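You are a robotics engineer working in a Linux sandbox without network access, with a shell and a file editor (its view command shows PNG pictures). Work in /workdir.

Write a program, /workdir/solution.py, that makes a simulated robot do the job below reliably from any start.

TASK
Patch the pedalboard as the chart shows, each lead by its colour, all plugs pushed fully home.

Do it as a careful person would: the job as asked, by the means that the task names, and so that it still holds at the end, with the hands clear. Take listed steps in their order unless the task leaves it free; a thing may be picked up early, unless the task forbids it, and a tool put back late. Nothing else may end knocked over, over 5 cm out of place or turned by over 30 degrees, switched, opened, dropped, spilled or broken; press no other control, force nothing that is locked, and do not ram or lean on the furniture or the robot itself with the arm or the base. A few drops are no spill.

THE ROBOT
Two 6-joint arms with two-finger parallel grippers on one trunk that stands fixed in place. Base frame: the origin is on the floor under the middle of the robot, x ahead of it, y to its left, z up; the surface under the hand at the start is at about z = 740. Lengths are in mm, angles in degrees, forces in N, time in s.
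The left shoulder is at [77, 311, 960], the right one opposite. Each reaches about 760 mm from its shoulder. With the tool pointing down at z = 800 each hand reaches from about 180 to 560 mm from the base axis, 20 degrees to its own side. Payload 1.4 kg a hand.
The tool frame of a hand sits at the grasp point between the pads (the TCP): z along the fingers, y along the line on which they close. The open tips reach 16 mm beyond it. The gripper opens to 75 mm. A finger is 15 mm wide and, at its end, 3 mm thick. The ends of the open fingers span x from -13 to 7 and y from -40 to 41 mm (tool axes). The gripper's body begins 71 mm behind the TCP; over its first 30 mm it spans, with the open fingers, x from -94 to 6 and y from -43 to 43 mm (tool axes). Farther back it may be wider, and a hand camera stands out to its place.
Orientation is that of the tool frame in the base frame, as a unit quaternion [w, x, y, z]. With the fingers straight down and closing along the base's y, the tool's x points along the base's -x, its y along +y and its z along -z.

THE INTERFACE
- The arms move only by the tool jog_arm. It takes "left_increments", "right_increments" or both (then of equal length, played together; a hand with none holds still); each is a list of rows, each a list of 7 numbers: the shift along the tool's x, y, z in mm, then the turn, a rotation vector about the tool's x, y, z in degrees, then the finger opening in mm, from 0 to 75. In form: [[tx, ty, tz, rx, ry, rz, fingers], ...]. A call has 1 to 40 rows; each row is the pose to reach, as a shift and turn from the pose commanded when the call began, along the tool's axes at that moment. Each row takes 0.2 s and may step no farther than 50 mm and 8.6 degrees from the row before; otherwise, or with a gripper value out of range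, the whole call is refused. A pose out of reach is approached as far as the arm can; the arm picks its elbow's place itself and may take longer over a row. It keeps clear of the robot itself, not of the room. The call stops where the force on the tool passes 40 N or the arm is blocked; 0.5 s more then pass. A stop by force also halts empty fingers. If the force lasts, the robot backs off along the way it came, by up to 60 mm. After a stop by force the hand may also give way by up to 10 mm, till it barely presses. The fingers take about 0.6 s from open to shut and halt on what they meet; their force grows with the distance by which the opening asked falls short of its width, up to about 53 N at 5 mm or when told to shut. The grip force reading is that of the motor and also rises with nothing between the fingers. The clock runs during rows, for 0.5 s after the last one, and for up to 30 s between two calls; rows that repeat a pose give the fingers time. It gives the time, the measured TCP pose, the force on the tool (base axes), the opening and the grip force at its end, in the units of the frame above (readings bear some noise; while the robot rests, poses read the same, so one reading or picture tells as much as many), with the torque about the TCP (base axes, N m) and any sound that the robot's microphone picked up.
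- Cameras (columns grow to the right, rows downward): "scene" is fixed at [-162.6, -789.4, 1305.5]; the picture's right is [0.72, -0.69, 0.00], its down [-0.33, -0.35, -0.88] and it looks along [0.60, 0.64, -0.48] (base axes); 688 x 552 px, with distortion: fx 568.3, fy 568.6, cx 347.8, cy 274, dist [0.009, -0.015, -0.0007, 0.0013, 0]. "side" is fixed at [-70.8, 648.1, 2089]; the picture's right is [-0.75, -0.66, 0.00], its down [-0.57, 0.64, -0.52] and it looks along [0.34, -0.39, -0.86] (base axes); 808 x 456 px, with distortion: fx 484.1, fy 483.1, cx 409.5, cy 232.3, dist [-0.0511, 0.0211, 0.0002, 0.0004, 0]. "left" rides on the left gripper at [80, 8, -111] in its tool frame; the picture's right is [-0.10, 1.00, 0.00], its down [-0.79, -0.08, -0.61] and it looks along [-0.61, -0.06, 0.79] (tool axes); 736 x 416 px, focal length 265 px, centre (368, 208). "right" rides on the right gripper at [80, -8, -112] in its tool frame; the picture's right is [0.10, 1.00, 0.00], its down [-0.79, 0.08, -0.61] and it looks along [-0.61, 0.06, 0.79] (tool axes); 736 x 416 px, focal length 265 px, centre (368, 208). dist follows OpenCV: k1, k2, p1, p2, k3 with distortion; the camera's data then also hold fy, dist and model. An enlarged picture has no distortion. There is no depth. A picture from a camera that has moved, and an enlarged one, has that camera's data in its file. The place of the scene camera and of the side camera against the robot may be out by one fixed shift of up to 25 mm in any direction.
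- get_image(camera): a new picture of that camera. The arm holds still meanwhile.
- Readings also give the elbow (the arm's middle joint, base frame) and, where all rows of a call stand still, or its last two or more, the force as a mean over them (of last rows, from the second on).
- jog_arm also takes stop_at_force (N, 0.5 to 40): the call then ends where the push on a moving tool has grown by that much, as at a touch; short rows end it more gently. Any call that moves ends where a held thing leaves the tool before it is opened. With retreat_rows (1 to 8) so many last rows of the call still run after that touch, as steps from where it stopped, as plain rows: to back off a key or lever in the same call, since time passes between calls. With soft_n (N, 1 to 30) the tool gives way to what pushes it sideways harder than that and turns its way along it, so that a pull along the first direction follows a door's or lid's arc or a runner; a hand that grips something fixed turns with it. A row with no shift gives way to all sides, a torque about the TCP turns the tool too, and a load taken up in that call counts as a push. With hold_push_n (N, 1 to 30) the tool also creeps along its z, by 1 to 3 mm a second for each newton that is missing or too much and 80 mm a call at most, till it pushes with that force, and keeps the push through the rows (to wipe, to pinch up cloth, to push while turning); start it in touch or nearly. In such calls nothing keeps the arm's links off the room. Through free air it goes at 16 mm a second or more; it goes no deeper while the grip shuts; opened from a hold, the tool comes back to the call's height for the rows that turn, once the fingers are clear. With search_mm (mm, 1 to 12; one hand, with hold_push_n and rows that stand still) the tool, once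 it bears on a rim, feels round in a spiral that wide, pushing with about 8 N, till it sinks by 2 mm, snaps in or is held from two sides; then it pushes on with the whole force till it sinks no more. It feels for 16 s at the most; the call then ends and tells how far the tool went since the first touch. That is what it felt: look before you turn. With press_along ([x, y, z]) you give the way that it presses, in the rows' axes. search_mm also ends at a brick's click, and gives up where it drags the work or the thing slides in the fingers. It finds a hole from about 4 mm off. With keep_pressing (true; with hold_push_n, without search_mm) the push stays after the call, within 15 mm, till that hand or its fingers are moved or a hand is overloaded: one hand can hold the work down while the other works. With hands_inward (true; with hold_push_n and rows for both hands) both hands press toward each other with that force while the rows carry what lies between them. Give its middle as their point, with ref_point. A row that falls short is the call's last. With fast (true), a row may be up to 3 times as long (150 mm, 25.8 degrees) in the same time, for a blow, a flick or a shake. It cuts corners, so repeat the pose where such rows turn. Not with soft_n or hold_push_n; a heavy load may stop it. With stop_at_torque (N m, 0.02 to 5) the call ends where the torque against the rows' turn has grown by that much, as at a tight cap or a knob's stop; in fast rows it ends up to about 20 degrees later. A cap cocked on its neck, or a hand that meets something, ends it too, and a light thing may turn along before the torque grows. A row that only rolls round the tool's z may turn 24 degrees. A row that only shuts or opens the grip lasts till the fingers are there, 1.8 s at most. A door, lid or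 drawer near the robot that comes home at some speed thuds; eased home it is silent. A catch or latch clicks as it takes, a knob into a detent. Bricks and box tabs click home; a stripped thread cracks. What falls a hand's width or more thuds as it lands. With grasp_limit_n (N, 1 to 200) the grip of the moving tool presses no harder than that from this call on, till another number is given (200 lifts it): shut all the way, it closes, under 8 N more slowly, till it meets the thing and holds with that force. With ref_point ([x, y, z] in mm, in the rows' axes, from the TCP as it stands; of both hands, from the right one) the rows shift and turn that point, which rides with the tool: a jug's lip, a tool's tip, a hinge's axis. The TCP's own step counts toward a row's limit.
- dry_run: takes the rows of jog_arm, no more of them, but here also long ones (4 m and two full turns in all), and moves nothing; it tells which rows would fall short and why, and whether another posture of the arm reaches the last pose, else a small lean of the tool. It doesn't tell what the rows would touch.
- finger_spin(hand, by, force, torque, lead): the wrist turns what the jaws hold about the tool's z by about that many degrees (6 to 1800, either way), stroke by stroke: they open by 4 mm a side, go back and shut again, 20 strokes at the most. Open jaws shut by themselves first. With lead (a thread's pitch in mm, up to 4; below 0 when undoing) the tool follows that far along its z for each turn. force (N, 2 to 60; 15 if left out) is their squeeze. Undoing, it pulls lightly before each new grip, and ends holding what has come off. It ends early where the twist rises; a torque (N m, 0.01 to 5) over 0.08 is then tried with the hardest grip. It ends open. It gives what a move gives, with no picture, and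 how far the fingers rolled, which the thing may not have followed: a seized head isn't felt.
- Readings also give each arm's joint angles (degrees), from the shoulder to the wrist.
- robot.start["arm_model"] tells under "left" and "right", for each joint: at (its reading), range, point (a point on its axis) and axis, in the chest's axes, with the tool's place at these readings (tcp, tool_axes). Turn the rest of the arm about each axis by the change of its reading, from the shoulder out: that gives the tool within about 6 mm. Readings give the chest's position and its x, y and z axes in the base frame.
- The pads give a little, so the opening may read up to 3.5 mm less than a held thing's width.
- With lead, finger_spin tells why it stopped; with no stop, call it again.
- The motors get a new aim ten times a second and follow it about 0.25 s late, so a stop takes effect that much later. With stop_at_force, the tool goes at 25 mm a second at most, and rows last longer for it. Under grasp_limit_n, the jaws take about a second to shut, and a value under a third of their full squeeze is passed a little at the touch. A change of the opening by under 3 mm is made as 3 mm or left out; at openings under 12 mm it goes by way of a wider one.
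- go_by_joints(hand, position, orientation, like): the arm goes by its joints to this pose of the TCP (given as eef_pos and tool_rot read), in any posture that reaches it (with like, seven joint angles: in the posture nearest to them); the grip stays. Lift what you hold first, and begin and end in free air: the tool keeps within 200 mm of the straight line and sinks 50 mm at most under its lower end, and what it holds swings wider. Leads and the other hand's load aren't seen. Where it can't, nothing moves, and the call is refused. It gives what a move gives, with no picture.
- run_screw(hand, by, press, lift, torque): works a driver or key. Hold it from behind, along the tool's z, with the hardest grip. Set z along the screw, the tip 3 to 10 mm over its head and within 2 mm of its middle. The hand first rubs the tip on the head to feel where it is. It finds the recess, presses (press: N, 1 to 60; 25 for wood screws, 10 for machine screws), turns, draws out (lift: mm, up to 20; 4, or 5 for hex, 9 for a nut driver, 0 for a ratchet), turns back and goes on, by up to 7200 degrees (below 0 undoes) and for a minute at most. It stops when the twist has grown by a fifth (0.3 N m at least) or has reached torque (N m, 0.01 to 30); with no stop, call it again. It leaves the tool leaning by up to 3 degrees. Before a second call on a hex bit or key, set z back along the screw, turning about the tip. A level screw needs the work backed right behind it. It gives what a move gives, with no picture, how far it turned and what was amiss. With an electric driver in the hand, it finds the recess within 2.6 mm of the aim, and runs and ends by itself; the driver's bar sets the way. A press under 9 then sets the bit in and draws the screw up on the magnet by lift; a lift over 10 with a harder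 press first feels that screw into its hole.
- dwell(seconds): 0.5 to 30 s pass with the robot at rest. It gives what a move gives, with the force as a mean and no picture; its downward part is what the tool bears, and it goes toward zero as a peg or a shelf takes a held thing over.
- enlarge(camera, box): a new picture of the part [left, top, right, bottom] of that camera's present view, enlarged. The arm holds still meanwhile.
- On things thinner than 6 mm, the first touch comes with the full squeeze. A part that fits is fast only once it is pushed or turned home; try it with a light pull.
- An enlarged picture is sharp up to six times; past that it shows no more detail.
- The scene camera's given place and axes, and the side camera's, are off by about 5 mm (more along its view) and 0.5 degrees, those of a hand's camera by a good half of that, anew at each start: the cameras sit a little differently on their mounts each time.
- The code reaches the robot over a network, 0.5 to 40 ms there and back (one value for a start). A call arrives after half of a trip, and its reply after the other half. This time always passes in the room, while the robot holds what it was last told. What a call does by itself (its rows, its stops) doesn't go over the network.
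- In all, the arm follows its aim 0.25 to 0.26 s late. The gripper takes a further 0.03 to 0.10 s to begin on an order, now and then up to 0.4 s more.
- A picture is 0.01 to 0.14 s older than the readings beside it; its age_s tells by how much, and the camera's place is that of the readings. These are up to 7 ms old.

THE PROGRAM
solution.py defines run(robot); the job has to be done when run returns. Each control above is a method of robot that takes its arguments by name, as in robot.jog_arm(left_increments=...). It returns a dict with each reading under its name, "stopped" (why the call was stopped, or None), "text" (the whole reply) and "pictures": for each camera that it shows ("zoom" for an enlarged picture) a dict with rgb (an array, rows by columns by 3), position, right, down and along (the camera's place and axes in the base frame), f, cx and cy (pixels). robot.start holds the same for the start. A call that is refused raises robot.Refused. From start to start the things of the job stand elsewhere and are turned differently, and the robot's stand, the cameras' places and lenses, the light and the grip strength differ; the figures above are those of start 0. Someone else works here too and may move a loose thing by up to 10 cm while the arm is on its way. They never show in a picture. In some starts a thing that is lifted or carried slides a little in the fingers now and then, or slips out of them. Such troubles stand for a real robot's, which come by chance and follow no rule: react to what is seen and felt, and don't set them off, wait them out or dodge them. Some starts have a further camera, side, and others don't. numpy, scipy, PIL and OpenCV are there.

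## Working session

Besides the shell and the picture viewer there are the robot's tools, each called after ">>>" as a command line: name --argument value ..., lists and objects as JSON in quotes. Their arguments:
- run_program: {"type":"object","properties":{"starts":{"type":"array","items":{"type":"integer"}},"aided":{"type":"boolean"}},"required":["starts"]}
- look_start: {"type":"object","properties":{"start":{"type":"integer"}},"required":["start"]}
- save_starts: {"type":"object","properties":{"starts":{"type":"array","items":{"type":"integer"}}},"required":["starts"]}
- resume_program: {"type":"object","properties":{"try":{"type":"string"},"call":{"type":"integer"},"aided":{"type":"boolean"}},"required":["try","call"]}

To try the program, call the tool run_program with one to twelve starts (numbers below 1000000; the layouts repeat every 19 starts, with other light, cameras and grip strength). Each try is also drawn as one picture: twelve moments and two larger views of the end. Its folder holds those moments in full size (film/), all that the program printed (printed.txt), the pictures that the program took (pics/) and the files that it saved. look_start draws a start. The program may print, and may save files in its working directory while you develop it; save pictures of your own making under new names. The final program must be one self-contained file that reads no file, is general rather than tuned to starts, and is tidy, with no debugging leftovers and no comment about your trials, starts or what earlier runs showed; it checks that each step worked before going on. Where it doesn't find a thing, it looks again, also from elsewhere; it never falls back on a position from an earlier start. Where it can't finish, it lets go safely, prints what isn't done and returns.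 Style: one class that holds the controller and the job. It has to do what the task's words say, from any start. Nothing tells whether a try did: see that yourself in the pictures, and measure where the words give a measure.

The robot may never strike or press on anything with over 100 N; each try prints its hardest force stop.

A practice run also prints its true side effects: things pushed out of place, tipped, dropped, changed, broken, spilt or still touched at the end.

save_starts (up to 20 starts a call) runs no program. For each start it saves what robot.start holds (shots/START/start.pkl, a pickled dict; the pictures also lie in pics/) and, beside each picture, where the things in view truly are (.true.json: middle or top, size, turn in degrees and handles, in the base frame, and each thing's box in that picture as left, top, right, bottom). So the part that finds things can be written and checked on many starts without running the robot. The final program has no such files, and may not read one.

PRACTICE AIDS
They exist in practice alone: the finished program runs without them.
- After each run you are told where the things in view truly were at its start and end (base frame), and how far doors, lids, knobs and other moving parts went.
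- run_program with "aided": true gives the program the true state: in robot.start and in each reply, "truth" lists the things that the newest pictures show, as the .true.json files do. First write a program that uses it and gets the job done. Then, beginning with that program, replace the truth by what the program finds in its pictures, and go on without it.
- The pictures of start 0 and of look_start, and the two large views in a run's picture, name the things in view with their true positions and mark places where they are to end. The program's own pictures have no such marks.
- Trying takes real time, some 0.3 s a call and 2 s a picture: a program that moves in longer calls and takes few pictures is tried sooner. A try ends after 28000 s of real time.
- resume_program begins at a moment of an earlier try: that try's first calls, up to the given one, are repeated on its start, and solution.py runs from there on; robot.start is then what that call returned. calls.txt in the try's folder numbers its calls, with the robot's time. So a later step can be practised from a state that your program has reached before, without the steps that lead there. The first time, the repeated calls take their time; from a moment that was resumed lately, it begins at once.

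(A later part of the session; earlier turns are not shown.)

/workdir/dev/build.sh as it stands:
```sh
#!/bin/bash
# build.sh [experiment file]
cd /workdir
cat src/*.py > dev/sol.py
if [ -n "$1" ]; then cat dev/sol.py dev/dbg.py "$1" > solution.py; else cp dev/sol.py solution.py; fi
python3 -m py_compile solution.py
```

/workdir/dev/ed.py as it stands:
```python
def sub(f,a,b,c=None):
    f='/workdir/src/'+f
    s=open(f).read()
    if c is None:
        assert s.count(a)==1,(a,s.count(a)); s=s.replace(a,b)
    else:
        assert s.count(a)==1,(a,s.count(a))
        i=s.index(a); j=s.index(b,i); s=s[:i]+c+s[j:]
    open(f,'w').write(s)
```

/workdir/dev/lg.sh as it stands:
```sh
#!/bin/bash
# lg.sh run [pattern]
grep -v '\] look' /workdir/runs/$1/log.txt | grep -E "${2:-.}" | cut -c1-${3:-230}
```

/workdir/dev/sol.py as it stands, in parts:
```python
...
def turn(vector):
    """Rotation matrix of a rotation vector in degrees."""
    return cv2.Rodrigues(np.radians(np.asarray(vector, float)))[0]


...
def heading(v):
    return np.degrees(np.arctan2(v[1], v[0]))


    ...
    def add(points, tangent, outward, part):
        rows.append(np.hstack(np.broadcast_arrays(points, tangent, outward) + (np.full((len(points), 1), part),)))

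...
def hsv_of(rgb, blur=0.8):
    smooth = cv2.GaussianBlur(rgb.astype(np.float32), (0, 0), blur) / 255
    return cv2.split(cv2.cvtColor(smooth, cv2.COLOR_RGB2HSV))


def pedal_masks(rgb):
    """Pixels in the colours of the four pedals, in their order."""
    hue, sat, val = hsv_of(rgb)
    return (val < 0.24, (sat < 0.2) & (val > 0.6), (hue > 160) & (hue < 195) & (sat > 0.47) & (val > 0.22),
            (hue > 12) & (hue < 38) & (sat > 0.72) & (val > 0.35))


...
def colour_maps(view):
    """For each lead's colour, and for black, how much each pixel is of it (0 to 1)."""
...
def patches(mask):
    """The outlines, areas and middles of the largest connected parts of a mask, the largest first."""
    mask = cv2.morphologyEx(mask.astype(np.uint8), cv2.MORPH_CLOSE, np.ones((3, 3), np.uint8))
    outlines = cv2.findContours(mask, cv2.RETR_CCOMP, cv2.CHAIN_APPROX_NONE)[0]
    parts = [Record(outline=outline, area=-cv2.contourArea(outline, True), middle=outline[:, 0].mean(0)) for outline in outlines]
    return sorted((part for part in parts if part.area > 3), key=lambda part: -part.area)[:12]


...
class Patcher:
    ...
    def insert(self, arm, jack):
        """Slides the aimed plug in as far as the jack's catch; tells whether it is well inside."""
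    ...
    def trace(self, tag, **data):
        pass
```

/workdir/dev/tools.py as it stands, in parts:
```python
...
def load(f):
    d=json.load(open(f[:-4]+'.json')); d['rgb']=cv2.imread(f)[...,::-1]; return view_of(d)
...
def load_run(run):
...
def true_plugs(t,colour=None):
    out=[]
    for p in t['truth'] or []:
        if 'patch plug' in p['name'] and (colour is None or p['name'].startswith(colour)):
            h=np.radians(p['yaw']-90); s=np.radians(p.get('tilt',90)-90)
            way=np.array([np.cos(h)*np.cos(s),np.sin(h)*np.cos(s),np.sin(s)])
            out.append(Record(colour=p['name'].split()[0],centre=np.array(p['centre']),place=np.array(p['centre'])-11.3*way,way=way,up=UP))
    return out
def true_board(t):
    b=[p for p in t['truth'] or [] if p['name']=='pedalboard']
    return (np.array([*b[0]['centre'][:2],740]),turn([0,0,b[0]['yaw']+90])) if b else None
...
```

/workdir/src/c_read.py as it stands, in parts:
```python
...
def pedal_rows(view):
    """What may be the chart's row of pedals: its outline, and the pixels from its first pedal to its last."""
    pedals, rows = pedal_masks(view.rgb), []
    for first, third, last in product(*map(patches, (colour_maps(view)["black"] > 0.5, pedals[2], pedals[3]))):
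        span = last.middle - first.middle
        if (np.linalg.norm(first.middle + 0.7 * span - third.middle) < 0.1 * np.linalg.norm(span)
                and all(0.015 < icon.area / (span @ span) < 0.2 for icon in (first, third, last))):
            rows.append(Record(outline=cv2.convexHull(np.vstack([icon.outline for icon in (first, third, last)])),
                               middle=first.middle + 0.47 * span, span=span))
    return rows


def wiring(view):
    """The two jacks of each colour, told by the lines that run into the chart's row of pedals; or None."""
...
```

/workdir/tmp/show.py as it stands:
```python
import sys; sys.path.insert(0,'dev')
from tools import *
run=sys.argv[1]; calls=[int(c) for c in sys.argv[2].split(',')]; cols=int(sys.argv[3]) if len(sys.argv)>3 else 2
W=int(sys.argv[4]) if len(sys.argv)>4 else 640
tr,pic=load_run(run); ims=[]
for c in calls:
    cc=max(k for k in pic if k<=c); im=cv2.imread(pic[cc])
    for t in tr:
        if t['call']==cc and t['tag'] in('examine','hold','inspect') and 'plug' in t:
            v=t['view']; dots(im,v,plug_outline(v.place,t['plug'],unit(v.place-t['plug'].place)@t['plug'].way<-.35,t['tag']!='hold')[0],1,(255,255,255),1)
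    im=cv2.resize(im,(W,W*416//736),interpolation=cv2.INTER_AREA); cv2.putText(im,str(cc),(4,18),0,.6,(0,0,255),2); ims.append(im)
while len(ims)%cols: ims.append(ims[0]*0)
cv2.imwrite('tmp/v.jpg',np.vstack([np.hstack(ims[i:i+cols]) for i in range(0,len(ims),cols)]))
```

```bash
cd /workdir && dev/lg.sh 034_start10 . 200 | tail -30; ls runs/034_start10/pics | tail -20; python3 tmp/sum.py '034_*'
```

```text
[8] guess guess=[440 -50   5] score=0.43
[8] board step=[-1.7   1.41  2.63 -4.09 35.21  3.72] agree=58 sought=265 sd=[0.38 0.52 0.14 0.47 0.47 0.99]
[12] guess guess=[450 -80   0] score=0.55
[12] board step=[-4.79 -0.99 -2.2  -0.74  9.38 -2.26] agree=344 sought=387 sd=[0.09 0.23 0.06 0.18 0.18 0.32]
[16] centre shift=[ 0.33 -1.26  3.77] share=0.87
[17] board step=[ 0.03 -0.07 -0.06 -2.05  1.21  2.22] agree=361 sought=400 sd=[0.09 0.19 0.07 0.25 0.2  0.34]
[21] board step=[-0.32 -0.46 -0.08  1.68 -1.99  3.24] agree=227 sought=252 sd=[0.1  0.25 0.1  0.48 0.27 0.51]
[25] board step=[ 0.09 -0.31 -0.01  0.36  0.09  0.94] agree=214 sought=240 sd=[0.14 0.21 0.15 0.37 0.29 0.41]
[29] board step=[ 0.13  0.21  0.35  0.07  1.63 -1.89] agree=297 sought=335 sd=[0.07 0.18 0.1  0.27 0.16 0.21]
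[37] centre shift=[-1.1  -1.63 -0.9 ] share=0.92
[38] board step=[ -3.1   -0.68   0.78   8.07 -22.28   0.47] agree=366 sought=415 sd=[0.1  0.25 0.06 0.19 0.18 0.31]
[42] board step=[ 0.63 -0.45  0.04  3.62  2.85  2.83] agree=274 sought=295 sd=[0.1  0.22 0.1  0.42 0.27 0.45]
[46] board step=[ 0.3   0.13 -0.14 -0.18  0.98 -0.38] agree=196 sought=225 sd=[0.14 0.2  0.12 0.4  0.29 0.45]
[50] board step=[-0.66 -0.12 -0.08  0.36 -4.52 -0.98] agree=273 sought=334 sd=[0.09 0.17 0.11 0.27 0.16 0.21]
042_right.json
042_right.png
047_right.json
047_right.png
052_right.json
052_right.png
056_right.json
056_right.png
061_zoom.json
061_zoom.png
065_zoom.json
065_zoom.png
070_zoom.json
070_zoom.png
079_zoom.json
079_zoom.png
083_zoom.json
083_zoom.png
087_zoom.json
087_zoom.png
== 034_start1 guess 
   49:L-b n2 pick-w13 lay 
   94:L-b n2 plan(r,24,j5) pick+w13 aaaa eee Dr 18.0! 235:HELD j5=-0 
   242:L-b n1 plan(r,30,j1) pick+w13 aaaa eee Dr j1=12 347:PH1 j1=13 Dl 19.5! j1=0 
   427:L-y n2 pick-w13 lay 
   479:L-y n2 plan(r,24,j3) pick+w13 aa eee Dr 19.0! j3=-1 
   602:L-y n1 plan(r,24,j6) pick+w13 aa eee Dr 16.5! j6=-0 
   714:L-g n2 pick-w13 lay 
   766:L-g n2 plan(r,24,j4) pick+w13 aaa eee Dr 18.5! j4=-0 
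   895:L-g n1 plan(r,24,j7) pick+w13 aa eee Dr 18.5 995:STOP 22.0 1013:STOP 23.0! j7=-0 
   1030:L-r n2 plan(l,24,j2) pick+w13 aaaa eee Dl 17.0! j2=-0 
   1165:L-r n1 plan(r,30,j0) pick+w13 aaa eee aaaa eee Dr j0=12 1315:PH0 j0=13 Dl 20.0! j0=0 j0=-0 j1=-0 j2=-0 j3=-0 j4=-1 j5=-1 j6=-0 j7=-0
== 034_start10 guess guess
== 034_start11 guess 
   49:L-b n2 pick-w13 lay 
   92:L-b n2 plan(l,18,j5) pick+w13 aaaa eee Dl j5=12 228:PH5 j5=13 Dr 23.0! j5=1 
   317:L-b n1 plan(l,18,j1) pick+w13 aa eee Dl 16.0! j1=-1 
   436:L-y n2 pick-w13 lay 483:STOP 
   487:L-y n2 plan(r,24,j3) pick+w13 aa eee Dr 17.5! j3=-0 
   612:L-y n1 plan(l,18,j6) pick+w13 aa eee Dl j6=12 705:PH6 j6=13 Dr 22.0! j6=1 
   797:L-g n2 x pick-w13 lay 
   837:L-g n2 plan(r,18,j4) pick+w13 aa eee Dr 16.0! j4=-0 
   944:L-g n1 plan(r,14,j7) pick+w13 aa eee Dr 18.5! j7=-0 
   1067:L-r n2 pick-w13 lay 
   1125:L-r n2 plan(l,24,j2) pick+w13 aa eee Dl 17.0! j2=-0 
   1239:L-r n1 plan(l,24,j0) pick+w13 aaa eee Dl 18.5! j0=-1 j0=-1 j1=-1 j2=-0 j3=-0 j4=-0 j5=-1 j6=-0 j7=-0
== 034_start13 guess 
   72:L-b n2 
   91:L-b n2 pick-w13 lay 
   130:L-b n2 pick-w13 lay 
   165:L-b n2 plan(l,24,j5) pick+w13 aaaa eee Dl j5=14 269:PH5 j5=14 Dr 23.5! j5=1 
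   352:L-b n1 plan(l,18,j1) pick+w13 aaaa eee Dl 19.0! j1=-0 
   481:L-y n2 pick-w13 lay 
   535:L-y n2 plan(r,24,j3) pick+w13 aaa eee Dr 19.0! j3=0 
   660:L-y n1 plan(r,24,j6) pick+w12 aaa eee Dr 19.0! j6=-0 
   784:L-g n2 pick-w13 lay 
   840:L-g n2 plan(r,24,j4) pick+w13 aa eee Dr 19.5! j4=-0 
   962:L-g n1 plan(r,24,j7) pick+w13 aaaa eee Dr 19.5! j7=0 
   1119:L-r n2 pick-w13 lay 
   1161:L-r n2 plan(l,24,j2) pick+w13 aa eee Dl 17.0! j2=0 
   1271:L-r n1 plan(l,18,j0) x 
   1285:L-r n1 plan(l,14,j0) x 
   1296:L-r n1 plan(l,18,j0) x 
   1307:L-r n1 TUG w2.2 1334:HELD 
   1339:L-r n1 plan(l,18,j0) 1353:HELD 
   1354:L-r n1 plan(l,14,j0) 1368:HELD 
   1369:L-r n1 plan(l,14,j0) 1383:HELD 
   1384:L-r n1 TUG 1405:HELD w12.5 1411:HELD 
   1416:L-r n1 plan(l,18,j0) pick+w13 1451:HELD 
   1456:L-r noway noway n1 guess guess guess j0=0? j1=0? j2=-1 j3=-1 noway j4=-3 j5=-3? guess j6=-4 j7=-4? j7=-3? guess 
   1532:L-b n2 
   1563:L-g n1 plan(r,18,j7) x 
   1576:L-g n1 
   1588:L-g x noway noway n1 noway 
   1635:L-g noway noway noway noway n1 noway 
   1696:L-g n1 plan(r,14,j7) 
   1739:L-g n1 
   1749:L-r noway noway noway noway noway noway n0 j0=0? j1=-3 j2=-1 j3=-2 noway j4=-3 j5=-3 j6=-4? j7=-4 j6=-3? guess 
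   1888:L-y n1 noway 
   1902:L-y noway noway x x noway noway noway noway x x x x 2034:STOP n0 TUG noway 
   2058:L-y n1 plan(l,18,j6) x 
   2080:L-y n1 plan(r,14,j6)
== 034_start16 guess 
   49:L-b n2 pick-w13 lay 
   90:L-b n2 plan(l,18,j1) pick+w13 aa eee Dl 20.0! j1=-0 
   224:L-b n1 plan(r,18,j5) pick+w13 aaa eee Dr 18.0! j5=-0 
   362:L-y n2 pick-w13 lay 
   404:L-y n2 plan(r,18,j3) pick+w13 aa eee Dr 16.0! j3=-1 
   508:L-y n1 plan(r,18,j6) pick+w13 aa eee Dr 19.5! j6=-0 
   640:L-g n2 pick-w13 lay 
   686:L-g n2 plan(r,24,j4) pick+w13 aa eee Dr 20.0! j4=-0 
   800:L-g n1 plan(r,24,j7) pick+w13 aa eee Dr 18.5! j7=-1 
   914:L-r n2 pick-w13 lay 
   968:L-r n2 plan(l,18,j2) pick+w13 aa eee Dl 19.0! j2=-1 
   1097:L-r n1 plan(r,18,j0) pick+w13 aaa eee Dr j0=12 1194:PH0 j0=12 Dl 24.5! j0=-0 j0=-0 j1=-0 j2=-0 j3=-0 j4=-1 j5=-1 j6=-0 j7=-0
== 034_start17 guess 
   49:L-b n2 pick-w13 lay 
   91:L-b n2 plan(l,24,j5) pick+w13 aaa eee Dl j5=13 206:PH5 j5=13 Dr 24.0! j5=1 
   287:L-b n1 plan(r,24,j1) pick+w13 aaaa eee Dr j1=12 397:PH1 j1=13 Dl 20.0! j1=0 
   475:L-y n2 pick-w13 lay 
   531:L-y n2 plan(r,24,j3) pick+w13 aa eee Dr 17.0! j3=-0 
   646:L-y n1 plan(r,24,j6) pick+w13 aaa eee Dr 17.5! j6=-0 
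   774:L-g n2 pick-w13 lay 
   816:L-g n2 plan(r,24,j4) pick+w13 aa eee Dr 16.0! j4=-0 
   929:L-g n1 plan(r,24,j7) pick+w13 aa eee Dr 16.0! j7=-1 
   1035:L-r n2 pick-w13 lay 
   1079:L-r n2 plan(l,24,j2) pick+w12 aaa eee Dl 17.0! j2=-0 
   1208:L-r n1 pick-w13 stage 
   1254:L-r n1 plan(l,24,j0) pick+w13 aaa eee Dl 19.0! j0=-1 j0=-1 j1=-1 j2=-0 j3=-0 j4=-1 j5=-0 j6=-0 j7=-0
== 034_start2 guess 
   49:L-b n2 pick-w13 lay 
   98:L-b n2 plan(l,24,j1) pick+w13 aa eee Dl 19.0 214:STOP 21.5! j1=-1 
   241:L-b n1 plan(l,24,j5) pick+w13 aaa eee Dl 20.0! j5=-0 
   390:L-y n2 pick-w13 lay 
   438:L-y n2 plan(r,24,j3) pick+w13 aaa eee Dr 16.5! j3=-0 
   557:L-y n1 plan(l,18,j6) pick+w13 aaaa eee Dl j6=12 660:PH6 j6=13 Dr 19.0! j6=1 
   736:L-g n2 pick-w13 lay 778:STOP stage 
   790:L-g n2 plan(r,18,j7) pick+w13 aa e aaa eee Dr 889:HELD j7=13 896:PH7 j7=13 Dr 18.5! j7=1 
   958:L-g n1 TUG noway 
   985:L-g n1 TUG noway 
   1005:L-g n1 TUG noway 
   1025:L-g n1 TUG noway 
   1046:L-g n1 TUG noway 
   1067:L-g n1 TUG noway 
   1088:L-g n1 TUG 1109:STOP 
   1110:L-g n1 TUG noway 
   1131:L-g n1 TUG noway 
   1152:L-g n1 TUG noway 
   1173:L-g n1 TUG w4.6 
   1204:L-r n2 pick-w13 lay 
   1257:L-r n2 plan(l,24,j2) pick+w13 aa eee Dl 20.5! j2=-0 
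   1379:L-r n1 plan(l,24,j0) pick+w13 aa eee Dl 17.0! j0=-0 j0=-0 j1=-0 j2=-0 j3=-1 j4=0? j5=-0 j6=-0 j7=-0 
   1514:L-g n1 j0=-0 j1=-1 j2=-0 j3=-1 j4=0? j5=-0 j6=-0 j7=-0 
   1553:L-g n1 TUG noway 
   1573:L-g n1 j0=-0 j1=-1 j2=-0 j3=-1 j4=0? j5=-0 j6=-0 j7=-0
== 034_start4 guess 
   49:L-b n2 pick-w13 lay 
   94:L-b n2 plan(r,30,j5) pick+w13 aaa eee Dr 19.5! j5=0 
   218:L-b n1 x pick-w13 stage 
   264:L-b n1 plan(l,24,j1) pick+w13 aa eee Dl 20.5 393:STOP 22.0 403:STOP 23.0 409:STOP 23.0! j1=-1 
   424:L-y n2 pick-w13 lay 
   464:L-y n2 plan(r,24,j3) pick+w13 aaa eee Dr 17.0! j3=0 
   588:L-y n1 plan(r,18,j6) pick+w13 aa eee Dr 16.0! j6=-0 
   695:L-g n2 pick-w13 lay 
   741:L-g n2 plan(r,24,j4) pick+w13 aaaa eee Dr 18.0! j4=-0 
   875:L-g n1 plan(r,24,j7) pick+w13 aaa eee Dr 19.0! j7=-0 
   1000:L-r n2 pick-w13 lay 
   1046:L-r n2 plan(l,24,j0) pick+w13 aaa eee Dl 17.5! j0=-1 
   1166:L-r n1 plan(l,24,j2) pick+w13 aaa eee Dl 20.5! j2=-1 j0=-1 j1=-0 j2=-1 j3=-0 j4=-1 j5=-0 j6=-1 j7=-0
== 034_start5 guess 
   64:L-b n2 pick-w13 lay 
   108:L-b n2 plan(l,24,j1) pick+w13 aa eee Dl 17.0! j1=-1 
   236:L-b n1 plan(l,18,j5) pick+w13 aaa eee Dl 17.5! j5=-0 
   374:L-y n2 
   400:L-g n2 pick-w13 lay 
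   444:L-g n2 plan(r,18,j4) pick+w13 aaa eee Dr 21.0! j4=-1 
   597:L-g n1 plan(l,24,j7) pick+w12 650:HELD 657:HELD aaa eee Dl j7=21 713:PH7 j7=21 Dr 18.5! j7=-1 
   780:L-r n2 plan(l,18,j2) pick+w13 aa eee Dl 893:STOP j2=13 902:PH2 j2=13 Dl 24.5! j2=0 
   986:L-r n1 plan(l,24,j0) pick+w13 aaa eee Dl 20.0! j0=-1? j0=-1 j0=-1 j1=-0 j2=-0 j3=0? j4=-1 j5=-1 j6=0? j7=-0 
   1157:L-y n2 j0=-1 j1=-1 j2=-0 j3=0? j4=-1 j5=-1 j6=0? j7=-0 
   1197:L-y n2 j0=-1 j1=-1 j2=-0 j3=0? j4=-1 j5=-1 j6=0? j7=-0
== 034_start6 guess 
   49:L-b n2 pick-w13 lay 
   100:L-b n2 plan(l,24,j5) pick+w13 aaaa eee Dl j5=12 232:PH5 j5=13 Dr 20.5! j5=1 
   309:L-b n1 plan(l,24,j1) pick+w13 aaaa eee Dl 18.5 447:STOP 19.5! j1=-1 
   468:L-y n2 
   486:L-g n2 pick-w13 lay 
   532:L-g n2 plan(r,24,j4) pick+w13 aaa eee Dr 18.5! j4=0 
   672:L-g n1 plan(l,24,j7) pick+w13 aaa eee Dl j7=13 770:PH7 j7=14 Dr 19.5! j7=0 
   841:L-y n2 pick-w13 lay 
   885:L-y n2 plan(r,24,j6) pick+w13 aaaa eee Dr 18.5! j6=0 
   1018:L-y n1 plan(l,24,j3) pick+w13 aa eee Dl 17.5! j3=0 
   1130:L-r n2 plan(l,24,j2) pick+w13 aa eee Dl 17.0! j2=-1 
   1257:L-r n1 plan(l,24,j0) pick+w13 aa eee Dl 19.5! j0=-0 j0=-0 j1=-0 j2=-0 j3=-0 j4=-0 j5=-1 j6=-0 j7=-0
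== 034_start8 guess 
   49:L-b n2 pick-w13 lay 
   96:L-b n2 plan(l,18,j5) pick+w13 144:HELD 151:HELD 163:HELD 170:HELD stage guess 
   186:L-b n2 plan(l,24,j1) 
   197:L-b n2 plan(l,24,j1) pick+w13 aaa eee aa eee Dl 18.0! j1=-1 
   347:L-b n1 plan(l,24,j5) pick+w13 aa eee Dl j5=12 456:PH5 j5=12 Dr 19.5! j5=2 529:PH5 j5=2 Dr 26.0 j5=-1 
   627:L-y n2 pick-w13 lay 
   673:L-y n2 plan(r,24,j3) pick+w13 aaa eee Dr 19.5! j3=-1 
   807:L-y n1 plan(r,24,j6) pick+w13 aaa eee Dr 20.0! j6=-0 
   949:L-g n2 pick-w13 lay 
   991:L-g n2 plan(r,24,j4) pick+w13 aaa eee Dr 18.5! j4=-1 
   1120:L-g n1 plan(r,24,j7) pick+w13 aa eee Dr 17.5! j7=-1 
   1239:L-r n2 plan(l,14,j2) 
   1259:L-r n2 pick-w13 lay 
   1307:L-r n2 plan(l,24,j2) x pick+w13 aaa eee aaaa eee Dl 26.0 j2=12 1483:PH2 j2=12 Dl 18.0! j2=0 
   1545:L-r n1 plan(r,24,j0) 
   1566:L-r n1 plan(r,24,j0) 
   1587:L-r n1 plan(r,24,j0) 
   1608:L-r n1 TUG w6.7 
   1642:L-r n1 plan(r,24,j0) 
   1657:L-r n1 plan(r,24,j0) 
   1674:L-r n1 plan(r,24,j0) 
   1691:L-r n1 TUG w3.6 1721:HELD 1722:REFUSED 1726:HELD 
   1730:L-r n1 plan(l,18,j0) pick+w13 1767:HELD 1774:HELD 1781:HELD 1788:HELD stage 1795:STOP stage guess guess guess guess 
   1817:L-r noway noway noway noway noway noway n0 1920:STOP guess guess guess guess guess guess guess guess j6=4 j7=4 1962:PH6 guess 1970:PH6 guess 1974:PH7 guess 1978:PH7 guess 
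   1982:L-r noway noway n1 noway 
   2034:L-r noway noway noway noway n1 TUG noway 
   2086:L-r noway
== 034_start9 guess 
   49:L-b n2 pick-w13 lay 
   92:L-b n2 plan(l,30,j5) pick+w13 131:HELD aaaa e aaa eee Dl 281:HELD j5=12 287:PH5 j5=13 Dr 17.0 339:STOP 22.5 360:STOP 23.5 366:STOP 24.0 370:STOP 26.0 381:STOP 26.0 j5=10 396:PH5 j5=10 Dr 26.0 459:STOP 26.0! j5=1 
   474:L-b n1 plan(r,24,j1) pick+w13 aaa eee Dr j1=13 579:PH1 j1=13 Dl 18.0! j1=1 
   655:L-y n2 plan(r,14,j6) pick+w13 aa eee Dr 17.5 771:STOP 18.5 777:STOP 19.5! j6=-0 
   798:L-y x n1 plan(r,24,j3) pick+w13 aa eee Dr 20.5! j3=-0 
   940:L-g n2 pick-w13 lay 
   986:L-g n2 plan(r,24,j4) pick+w13 aaa eee Dr 20.5! j4=-0 
   1120:L-g n1 plan(r,24,j7) pick+w13 aa eee Dr 18.0 1221:STOP 20.5 1237:STOP 21.0 1241:STOP 22.5! j7=-0 
   1262:L-r n2 pick-w13 lay 
   1308:L-r n2 plan(l,24,j2) pick+w13 aa eee Dl 17.0! j2=-0 
   1430:L-r n1 plan(l,24,j0) pick+w13 aa eee Dl 18.5! j0=-0 j0=-0 j1=1 j2=-0 j3=-1 j4=-1 j5=-0 j6=-0 j7=-0
```

```bash
cd /workdir && python3 - <<'E'
import cv2,numpy as np
ims=[cv2.resize(cv2.imread(f'runs/034_start10/pics/{n}_zoom.png'),(552,312)) for n in ('061','065','070','079','083','087')]
cv2.imwrite('tmp/v.jpg',np.vstack([np.hstack(ims[i:i+2]) for i in (0,2,4)]))
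E
```

```text
(no output)
```

View /workdir/tmp/v.jpg

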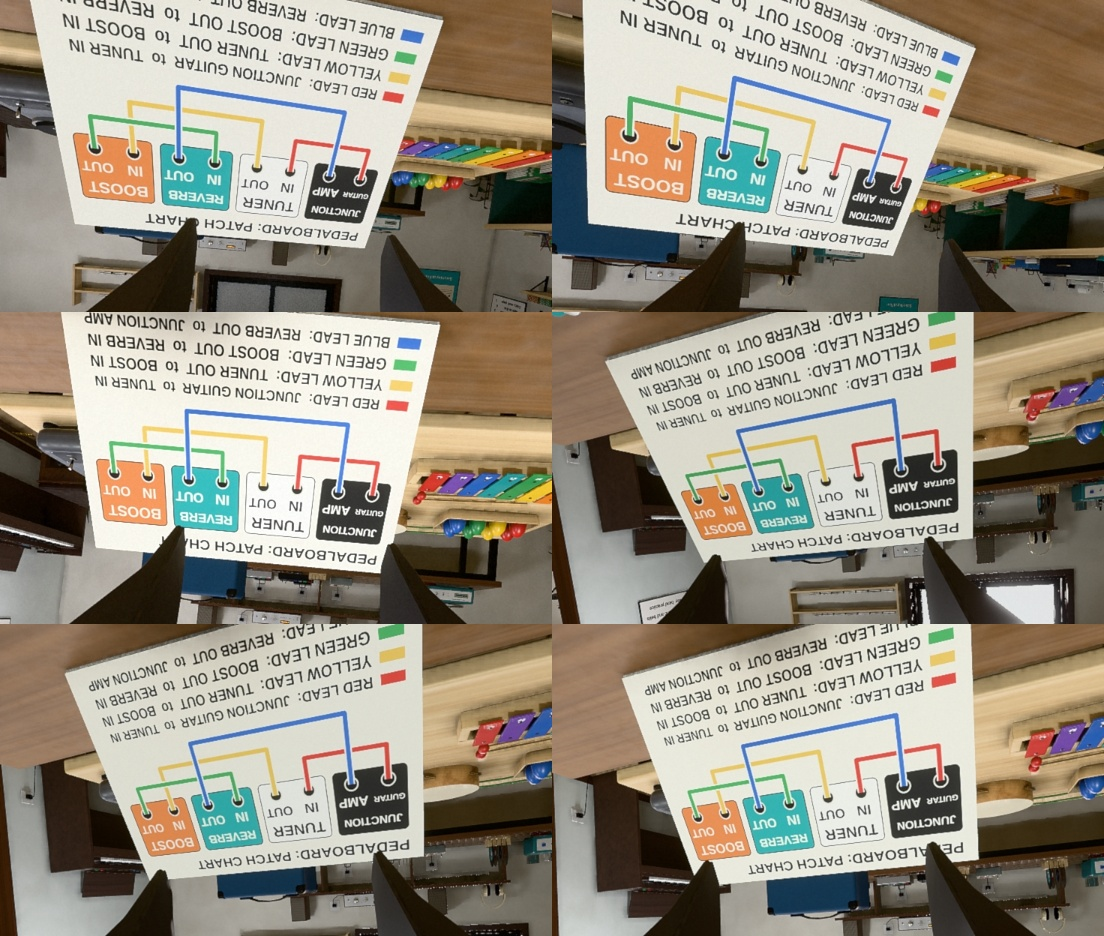

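```bash
cd /workdir && cat dev/tools.py | head -60; python3 - <<'E'
import sys; sys.path.insert(0,'dev')
from tools import *
for n in ('061','079'):
    rgb=cv2.imread(f'runs/034_start10/pics/{n}_zoom.png')[...,::-1].astype(np.float32)
    v=Record(rgb=rgb,f=500.)
    h,s,val=hsv_of(rgb)
    pm=pedal_masks(rgb)
    for nm,m in (('black',colour_maps(v)['black']>.5),('teal',pm[2]),('orange',pm[3])):
        print(n,nm,[(int(p.area),p.middle.round()) for p in patches(m)[:6]])
    for pt in {'061':[(120,200),(230,250),(420,255)],'079':[(215,290),(310,280),(480,260)]}[n]:
        print(pt,h[pt[1],pt[0]],s[pt[1],pt[0]],val[pt[1],pt[0]])
E
```

```text
import sys; sys.path.insert(0,'/workdir/dev')
import sol
from sol import *
import pickle,json,glob,os
np.set_printoptions(precision=2,suppress=True,linewidth=200)
def load(f):
    d=json.load(open(f[:-4]+'.json')); d['rgb']=cv2.imread(f)[...,::-1]; return view_of(d)
def P(start):
    class Rb: pass
    r=Rb(); r.start=pickle.load(open(f'/workdir/shots/{start}/start.pkl','rb')); return Patcher(r)
def canvas(v,k=1): return cv2.resize(np.ascontiguousarray(v.rgb[...,::-1]).astype(np.uint8),None,fx=k,fy=k,interpolation=cv2.INTER_CUBIC)
def dots(im,v,pts,k=1,col=(255,255,255),r=1):
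    for p in project(v,np.asarray(pts)): cv2.circle(im,tuple(np.round(((p+.5)*k-.5)*16).astype(int).tolist()),r*16,col,-1,cv2.LINE_AA,4)
def ring(p,s,r):
    a=np.linspace(0,6.283,24,endpoint=False)[:,None];u=unit(np.cross(p.way,[.1,.2,1]));w=np.cross(p.way,u)
    return p.place+s*p.way+r*(np.cos(a)*u+np.sin(a)*w)
def draw_plug(im,v,p,k=1):
    dots(im,v,plug_outline(v.place,p,unit(v.place-p.place)@p.way<-.35,True)[0],k)
    for s,r in((sol.COLLAR,6.6),(sol.COLLAR,3.15),(sol.TIP,1.8),(sol.BOOT,2.6)): dots(im,v,ring(p,s,r),k,(255,0,255))
def load_run(run):
    run='/workdir/runs/'+run
    tr=pickle.load(open(run+'/trace.pkl','rb'))
    files=sorted(glob.glob(run+'/pics/*.png'),key=lambda f:int(os.path.basename(f).split('_')[0]))
    looks=[t for t in tr if t['tag']=='look']
    mine=[f for f in files if ('zoom' in f or 'left' in f or 'right' in f) and '/000_' not in f]
    if len(looks)!=len(mine): print('pictures',len(looks),len(mine))
    pic={t['call']:f for t,f in zip(looks,mine)}
    return tr,pic
def with_rgb(v,f):
    v.rgb=cv2.imread(f)[...,::-1].astype(np.float32); return v
def true_plugs(t,colour=None):
    out=[]
    for p in t['truth'] or []:
        if 'patch plug' in p['name'] and (colour is None or p['name'].startswith(colour)):
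            h=np.radians(p['yaw']-90); s=np.radians(p.get('tilt',90)-90)
            way=np.array([np.cos(h)*np.cos(s),np.sin(h)*np.cos(s),np.sin(s)])
            out.append(Record(colour=p['name'].split()[0],centre=np.array(p['centre']),place=np.array(p['centre'])-11.3*way,way=way,up=UP))
    return out
def true_board(t):
    b=[p for p in t['truth'] or [] if p['name']=='pedalboard']
    return (np.array([*b[0]['centre'][:2],740]),turn([0,0,b[0]['yaw']+90])) if b else None
def plot(series,xl,yl,size=(260,260),title=''):
    im=np.full((size[1],size[0],3),255,np.uint8)
    def px(x,y): return int((x-xl[0])/(xl[1]-xl[0])*size[0]),int((yl[1]-y)/(yl[1]-yl[0])*size[1])
    for v in range(int(xl[0]),int(xl[1])+1): cv2.line(im,px(v,yl[0]),px(v,yl[1]),(200,200,200) if v else (90,90,90))
    for v in range(int(yl[0]),int(yl[1])+1): cv2.line(im,px(xl[0],v),px(xl[1],v),(200,200,200) if v else (90,90,90))
    for xs,ys,c in series:
        for x,y in zip(xs,ys): cv2.circle(im,px(x,y),1,c,-1)
    cv2.rectangle(im,(0,0),(size[0]-1,size[1]-1),(0,0,0)); cv2.putText(im,title,(4,14),0,.45,(0,0,0)); return im
061 black [(10115, array([197., 347.])), (9837, array([543., 332.])), (6575, array([684., 259.])), (4935, array([454., 253.])), (4922, array([357., 385.])), (2079, array([ 26., 166.]))]
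061 teal [(6077, array([261., 232.])), (671, array([593., 375.])), (445, array([608., 203.])), (15, array([251., 235.]))]
061 orange [(752, array([686., 210.])), (66, array([678., 192.])), (47, array([650., 190.])), (43, array([623., 188.])), (25, array([545., 185.])), (18, array([698., 193.]))]
(120, 200) 25.291048 0.13281505 0.4005437
(230, 250) 179.89012 0.7005872 0.6795423
(420, 255) 91.473495 0.010599066 0.6091006
079 black [(19677, array([651., 246.])), (13231, array([530., 369.])), (12320, array([111., 241.])), (6607, array([492., 225.])), (4466, array([199., 383.])), (3127, array([ 11., 322.]))]
079 teal [(4578, array([300., 252.])), (52, array([8., 2.])), (49, array([707., 242.])), (12, array([734., 154.])), (9, array([292., 257.]))]
079 orange [(162, array([621., 162.])), (88, array([654., 104.])), (33, array([202., 281.])), (17, array([185., 258.])), (4, array([569., 161.]))]
(215, 290) 23.903254 0.28181496 0.91235447
(310, 280) 169.15662 0.25591218 0.7169386
(480, 260) 71.061134 0.035454165 0.7990807
```

```bash
cd /workdir && python3 - <<'E'
import sys; sys.path.insert(0,'dev')
from ed import sub
sub('c_read.py','''    pedals, rows = pedal_masks(view.rgb), []
    for first, third, last in product(*map(patches, (colour_maps(view)["black"] > 0.5, pedals[2], pedals[3]))):
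''','''    hue, sat, val = hsv_of(view.rgb)
    icons, rows = (val < 0.38, (hue > 160) & (hue < 195) & (sat > 0.35), (hue > 12) & (hue < 36) & (sat > 0.42) & (val > 0.38)), []
    for first, third, last in product(*map(patches, icons)):
''')
E
dev/build.sh; cat > tmp/ch.py <<'E'
import sys; sys.path.insert(0,'dev')
from tools import *
rng=np.random.default_rng(0)
good={'red':(0,2),'yellow':(3,6),'green':(4,7),'blue':(1,5)}
fs=[]
for r in sorted(glob.glob('runs/03[0-4]_*')):
    if not os.path.exists(r+'/trace.pkl'): continue
    tr,pic=load_run(r.split('/')[-1])
    c=[t['call'] for t in tr if t['tag']=='chart']
    if c: fs.append((pic[c[0]-1] if c[0]-1 in pic else None,pic.get(c[0])))
fs+=[(f'runs/034_start10/pics/{n}_zoom.png',)*2 for n in ('061','065','070','079','083','087')]
print(len(fs))
for gain,gam,satk in ((1,1,1),(.75,1,1),(1.2,1,1),(1,.8,1),(1,1.25,1),(1,1,.8)):
    a=b=0; bad=[]
    for f1,f2 in fs:
        def L(f):
            v=load(f); x=v.rgb/255; m=x.mean(2,keepdims=True); x=m+(x-m)*satk
            v.rgb=(np.clip(np.clip(x,0,1)**gam*gain,0,1)*255).astype(np.float32); return v
        a+=bool(pedal_rows(L(f1))); w=wiring(L(f2)); b+=w==good
        if w not in(None,good): print('WRONG',f2,w)
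        if w is None: bad.append(f2[5:22])
    print(gain,gam,satk,a,b,bad[:6])
E
python3 tmp/ch.py
```

```text
25
1 1 1 25 25 []
0.75 1 1 25 25 []
1.2 1 1 23 24 ['dir/runs/034_star']
1 0.8 1 25 25 []
1 1.25 1 25 25 []
1 1 0.8 25 25 []
```

```bash
cd /workdir && python3 - <<'E'
import sys; sys.path.insert(0,'dev')
from tools import *
for s in range(19):
    T={}
    for f in glob.glob(f'shots/{s}/pics/*.true.json'):
        d=json.load(open(f)); d=d if isinstance(d,list) else d.get('things',d)
        for t in d: T[t['name']+str(t.get('centre'))]=t
    T=list(T.values())
    b=true_board({'truth':T}); ch=[t for t in T if 'chart' in t['name']][0]
    R=turn([0,0,ch['yaw']]); sz=ch['size']
    if s==0: print(ch,[t['name'] for t in T])
    C=np.array([np.array(ch['centre'])+R@[a*sz[0]/2,c*sz[1]/2,0] for a in(-1,1) for c in(-1,1)])
    L=(C-b[0])@b[1]
    P_=true_plugs({'truth':T}); pl=np.array([p.place for p in P_]); pll=(pl-b[0])@b[1]
    print(s,'board',b[0][:2],round(heading(b[1][:,0])),'front world x',np.sort(C[:,0])[:2].round(),'board x',np.sort(L[:,0])[:2].round(),'y',L[:,1].min().round(),L[:,1].max().round(),'plug max x',pl[:,0].max().round(),pll[:,0].max().round(),'minx',pl[:,0].min().round(),len(pl))
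E
```

```text
Traceback (most recent call last):
  File "<stdin>", line 9, in <module>
IndexError: list index out of range
```

```bash
cd /workdir && ls shots/0 shots/0/pics; head -c 900 shots/0/pics/*scene*.true.json; grep -h -i -o '"name": "[^"]*"' shots/*/pics/*.true.json | sort | uniq -c
```

```text
shots/0:
pics
start.pkl

shots/0/pics:
000_left.json
000_left.png
000_left.true.json
000_right.json
000_right.png
000_right.true.json
000_scene.json
000_scene.png
000_scene.true.json
000_side.json
000_side.png
000_side.true.json
{"time_s": 0.0, "things": [{"name": "red pedal lead", "centre": [406.0, 579.0, 749.0], "corners": [[465.0, 563.0, 743.0], [467.0, 593.0, 750.0], [339.0, 583.0, 746.0], [332.0, 566.0, 747.0]], "top_z": 755.0, "box": [113, 189, 164, 208]}, {"name": "red patch plug", "centre": [305.0, 590.0, 749.0], "size": [14.0, 14.0, 70.0], "yaw": 77.0, "tilt": 93, "foot_top_z": [738.0, 759.0], "box": [82, 203, 114, 210]}, {"name": "red patch plug", "centre": [299.0, 556.0, 747.0], "size": [14.0, 14.0, 70.0], "yaw": 107.0, "tilt": 89, "foot_top_z": [738.0, 756.0], "box": [88, 206, 114, 219]}, {"name": "yellow pedal lead", "centre": [434.0, -488.0, 743.0], "corners": [[482.0, -525.0, 742.0], [493.0, -479.0, 742.0], [367.0, -450.0, 747.0], [357.0, -491.0, 747.0]], "top_z": 747.0, "box": [454, 378, 546, 428]}, {"name": "yellow patch plug", "centre": [333.0, -442.0, 747.0], "size": [14.0, 14.0, 70.0], "yaw":    152 "name": "blue patch plug"
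     76 "name": "blue pedal lead"
    152 "name": "green patch plug"
     76 "name": "green pedal lead"
     56 "name": "patching work board"
     56 "name": "pedalboard"
    152 "name": "red patch plug"
     76 "name": "red pedal lead"
    152 "name": "yellow patch plug"
     76 "name": "yellow pedal lead"
```

```bash
cd /workdir && python3 - <<'E'
import sys; sys.path.insert(0,'dev')
from tools import *
seen=set()
for r in sorted(glob.glob('runs/03[0-4]_*'))[::-1]:
    s=int(r.split('start')[1])
    if s in seen or not os.path.exists(r+'/trace.pkl'): continue
    tr=pickle.load(open(r+'/trace.pkl','rb'))
    ch=next((x for t in tr[:80] for x in t['truth'] or [] if 'chart' in x['name']),None)
    b=next((true_board(t) for t in tr if true_board(t)),None)
    if ch is None: continue
    if not seen: print(ch)
    seen.add(s)
    d=json.load(open(f'shots/{s}/pics/000_scene.true.json'))['things']
    R=turn([0,0,ch['yaw']]); sz=ch['size']
    C=np.array([np.array(ch['centre'])+R@[a*sz[0]/2,c*sz[1]/2,0] for a in(-1,1) for c in(-1,1)])
    L=(C-b[0])@b[1]
    pl=np.array([p.place for p in true_plugs({'truth':d})]); pll=(pl-b[0])@b[1]
    print(s,'board',b[0][:2],round(heading(b[1][:,0])),'front world x',np.sort(C[:,0])[:2].round(),'board x',np.sort(L[:,0])[:2].round(),'y',L[:,1].min().round(),L[:,1].max().round(),'plug max x',pl[:,0].max().round(),pll[:,0].max().round(),'minx',pl[:,0].min().round(),len(pl))
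E
```

```text
{'name': 'patch chart', 'centre': [772.0, -40.0, 873.0], 'size': [420.0, 193.0, 265.0], 'yaw': -95.0, 'tilt': 0, 'foot_top_z': [740.0, 1005.0]}
9 board [462. -53.] 9 front world x [658. 694.] board x [164. 265.] y -263.0 191.0 plug max x 509.0 110.0 minx 308.0 8
8 board [448.  -5.] 1 front world x [711. 718.] board x [267. 267.] y -206.0 214.0 plug max x 519.0 66.0 minx 353.0 8
6 board [479.  48.] -12 front world x [672. 672.] board x [160. 248.] y -235.0 216.0 plug max x 480.0 130.0 minx 313.0 8
5 board [434. -29.] -8 front world x [710. 710.] board x [234. 293.] y -104.0 339.0 plug max x 562.0 121.0 minx 299.0 8
4 board [530. -45.] -15 front world x [746. 819.] board x [161. 336.] y -144.0 318.0 plug max x 537.0 128.0 minx 411.0 8
2 board [447. -43.] -15 front world x [701. 708.] board x [212. 328.] y -215.0 242.0 plug max x 507.0 117.0 minx 285.0 8
17 board [459.  11.] 5 front world x [633. 706.] board x [196. 232.] y -186.0 250.0 plug max x 483.0 62.0 minx 312.0 8
16 board [422. -27.] 7 front world x [670. 692.] board x [233. 262.] y -327.0 105.0 plug max x 456.0 83.0 minx 312.0 8
13 board [478.  54.] 10 front world x [626. 720.] board x [107. 271.] y -321.0 141.0 plug max x 509.0 100.0 minx 289.0 8
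11 board [430.  -3.] -9 front world x [645. 711.] board x [244. 244.] y -166.0 254.0 plug max x 517.0 150.0 minx 280.0 8
10 board [ 451. -112.] 4 front world x [684. 713.] board x [217. 275.] y -271.0 171.0 plug max x 515.0 98.0 minx 290.0 8
1 board [525. -55.] 2 front world x [723. 738.] board x [185. 215.] y -387.0 46.0 plug max x 505.0 -32.0 minx 371.0 8
7 board [513. 130.] -12 front world x [679. 759.] board x [211. 218.] y -226.0 197.0 plug max x 585.0 158.0 minx 453.0 8
3 board [478. -53.] 4 front world x [623. 710.] board x [157. 216.] y -244.0 199.0 plug max x 514.0 12.0 minx 287.0 8
15 board [ 516. -152.] 3 front world x [712. 748.] board x [210. 224.] y -159.0 268.0 plug max x 582.0 47.0 minx 373.0 8
14 board [517.  47.] 2 front world x [744. 759.] board x [236. 236.] y -184.0 236.0 plug max x 571.0 41.0 minx 403.0 8
12 board [ 497. -107.] 11 front world x [692. 743.] board x [221. 250.] y -166.0 267.0 plug max x 551.0 164.0 minx 472.0 8
0 board [461. -13.] 5 front world x [674. 703.] board x [194. 260.] y -259.0 186.0 plug max x 430.0 -77.0 minx 288.0 8
```

```bash
cd /workdir && dev/lg.sh 034_start8 . 200 | awk -F'[][]' '$2>=1540 && $2<=1645' | grep -v TRUE | cut -c1-220; python3 tmp/show.py 034_start8 1549,1550,1556,1560,1564,1565 2 560
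```

```text
[1544] board step=[-0.18 -0.15 -0.05 -0.99 -1.4   0.42] agree=133 sought=205 sd=[0.08 0.15 0.15 0.33 0.2  0.18]
[1545] board step=[ 0.04 -0.05 -0.02  0.06  0.01 -0.02] agree=71 sought=123 sd=[0.07 0.11 0.13 0.23 0.09 0.11]
[1545] inspect jack=2 gap=0.41 share=0.76 place=[-18.21   0.07   0.12] way=[ 1.   -0.01  0.02]
[1545] SNAP locate {'colour': 'red'}
[1554] examine place=[204.22 140.8  751.71] yaw=140.94 slope=2.56 score=0.86 share=0.77 crossed=0
[1554] located colour=red plugs=[(array([204., 141., 752.]), 141)] over=set()
[1554] plan hand=right colour=red lean=24 jack=0
[1559] rehearsal text=right hand would fall short: row 33 (row 33: the arm would meet the robot's body; short by 8.0 mm and 0.0 degrees; no clear posture reaches the last pose from here; it does with 
[1560] rehearsal text=right hand would fall short: row 34 (row 34: the arm would meet the robot's body; short by 15.0 mm and 0.0 degrees; no clear posture reaches the last pose from here; it does with
[1565] examine place=[207.5  136.41 752.22] yaw=142.38 slope=0.61 score=0.84 share=0.83 crossed=0
[1566] rehearsal text=right hand would fall short: row 1.. (row 1: the arm would meet the robot's body; short by 18.0 mm and 2.0 degrees; no clear posture reaches the last pose from here; it does with
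[1566] SNAP locate {'colour': 'red'}
[1575] examine place=[208.89 134.71 748.49] yaw=141.66 slope=-1.21 score=0.84 share=0.9 crossed=0
[1575] located colour=red plugs=[(array([209., 135., 748.]), 142)] over=set()
[1575] plan hand=right colour=red lean=24 jack=0
[1580] rehearsal text=right hand would fall short: row 33 (row 33: the arm would meet the robot's body; short by 11.0 mm and 0.0 degrees; no clear posture reaches the last pose from here; it does with
[1581] rehearsal text=right hand would fall short: row 35 (row 35: the arm would meet the robot's body; short by 10.0 mm and 0.0 degrees; no clear posture reaches the last pose from here; it does with
[1586] examine place=[208.03 136.46 752.86] yaw=142.33 slope=0.39 score=0.84 share=0.86 crossed=0
[1587] rehearsal text=right hand would fall short: row 1.. (row 1: the arm would meet the robot's body; short by 17.0 mm and 1.0 degrees; no clear posture reaches the last pose from here; it does with
[1587] SNAP locate {'colour': 'red'}
[1596] examine place=[208.87 134.4  748.68] yaw=141.74 slope=-1.12 score=0.85 share=0.82 crossed=0
[1596] located colour=red plugs=[(array([209., 134., 749.]), 142)] over=set()
[1596] plan hand=right colour=red lean=24 jack=0
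[1601] rehearsal text=right hand would fall short: row 33 (row 33: the arm would meet the robot's body; short by 8.0 mm and 0.0 degrees; no clear posture reaches the last pose from here; it does with 
[1602] rehearsal text=right hand would fall short: row 35 (row 35: the arm would meet the robot's body; short by 8.0 mm and 0.0 degrees; no clear posture reaches the last pose from here; it does with 
[1607] examine place=[207.14 136.82 751.43] yaw=142.41 slope=0.89 score=0.85 share=0.8 crossed=0
[1608] rehearsal text=right hand would fall short: row 1.. (row 1: the arm would meet the robot's body; short by 16.0 mm and 1.0 degrees; no clear posture reaches the last pose from here; it does with
[1608] SNAP locate {'colour': 'red'}
[1617] examine place=[208.84 134.82 748.71] yaw=141.73 slope=-1.17 score=0.86 share=0.97 crossed=0
[1617] located colour=red plugs=[(array([209., 135., 749.]), 142)] over=set()
[1621] tug hand=left place=[290.78  74.84 744.  ] yaw=-52.87 loose=102.08
[1633] tugging w=6.7
[1642] SNAP locate {'colour': 'red'}
```

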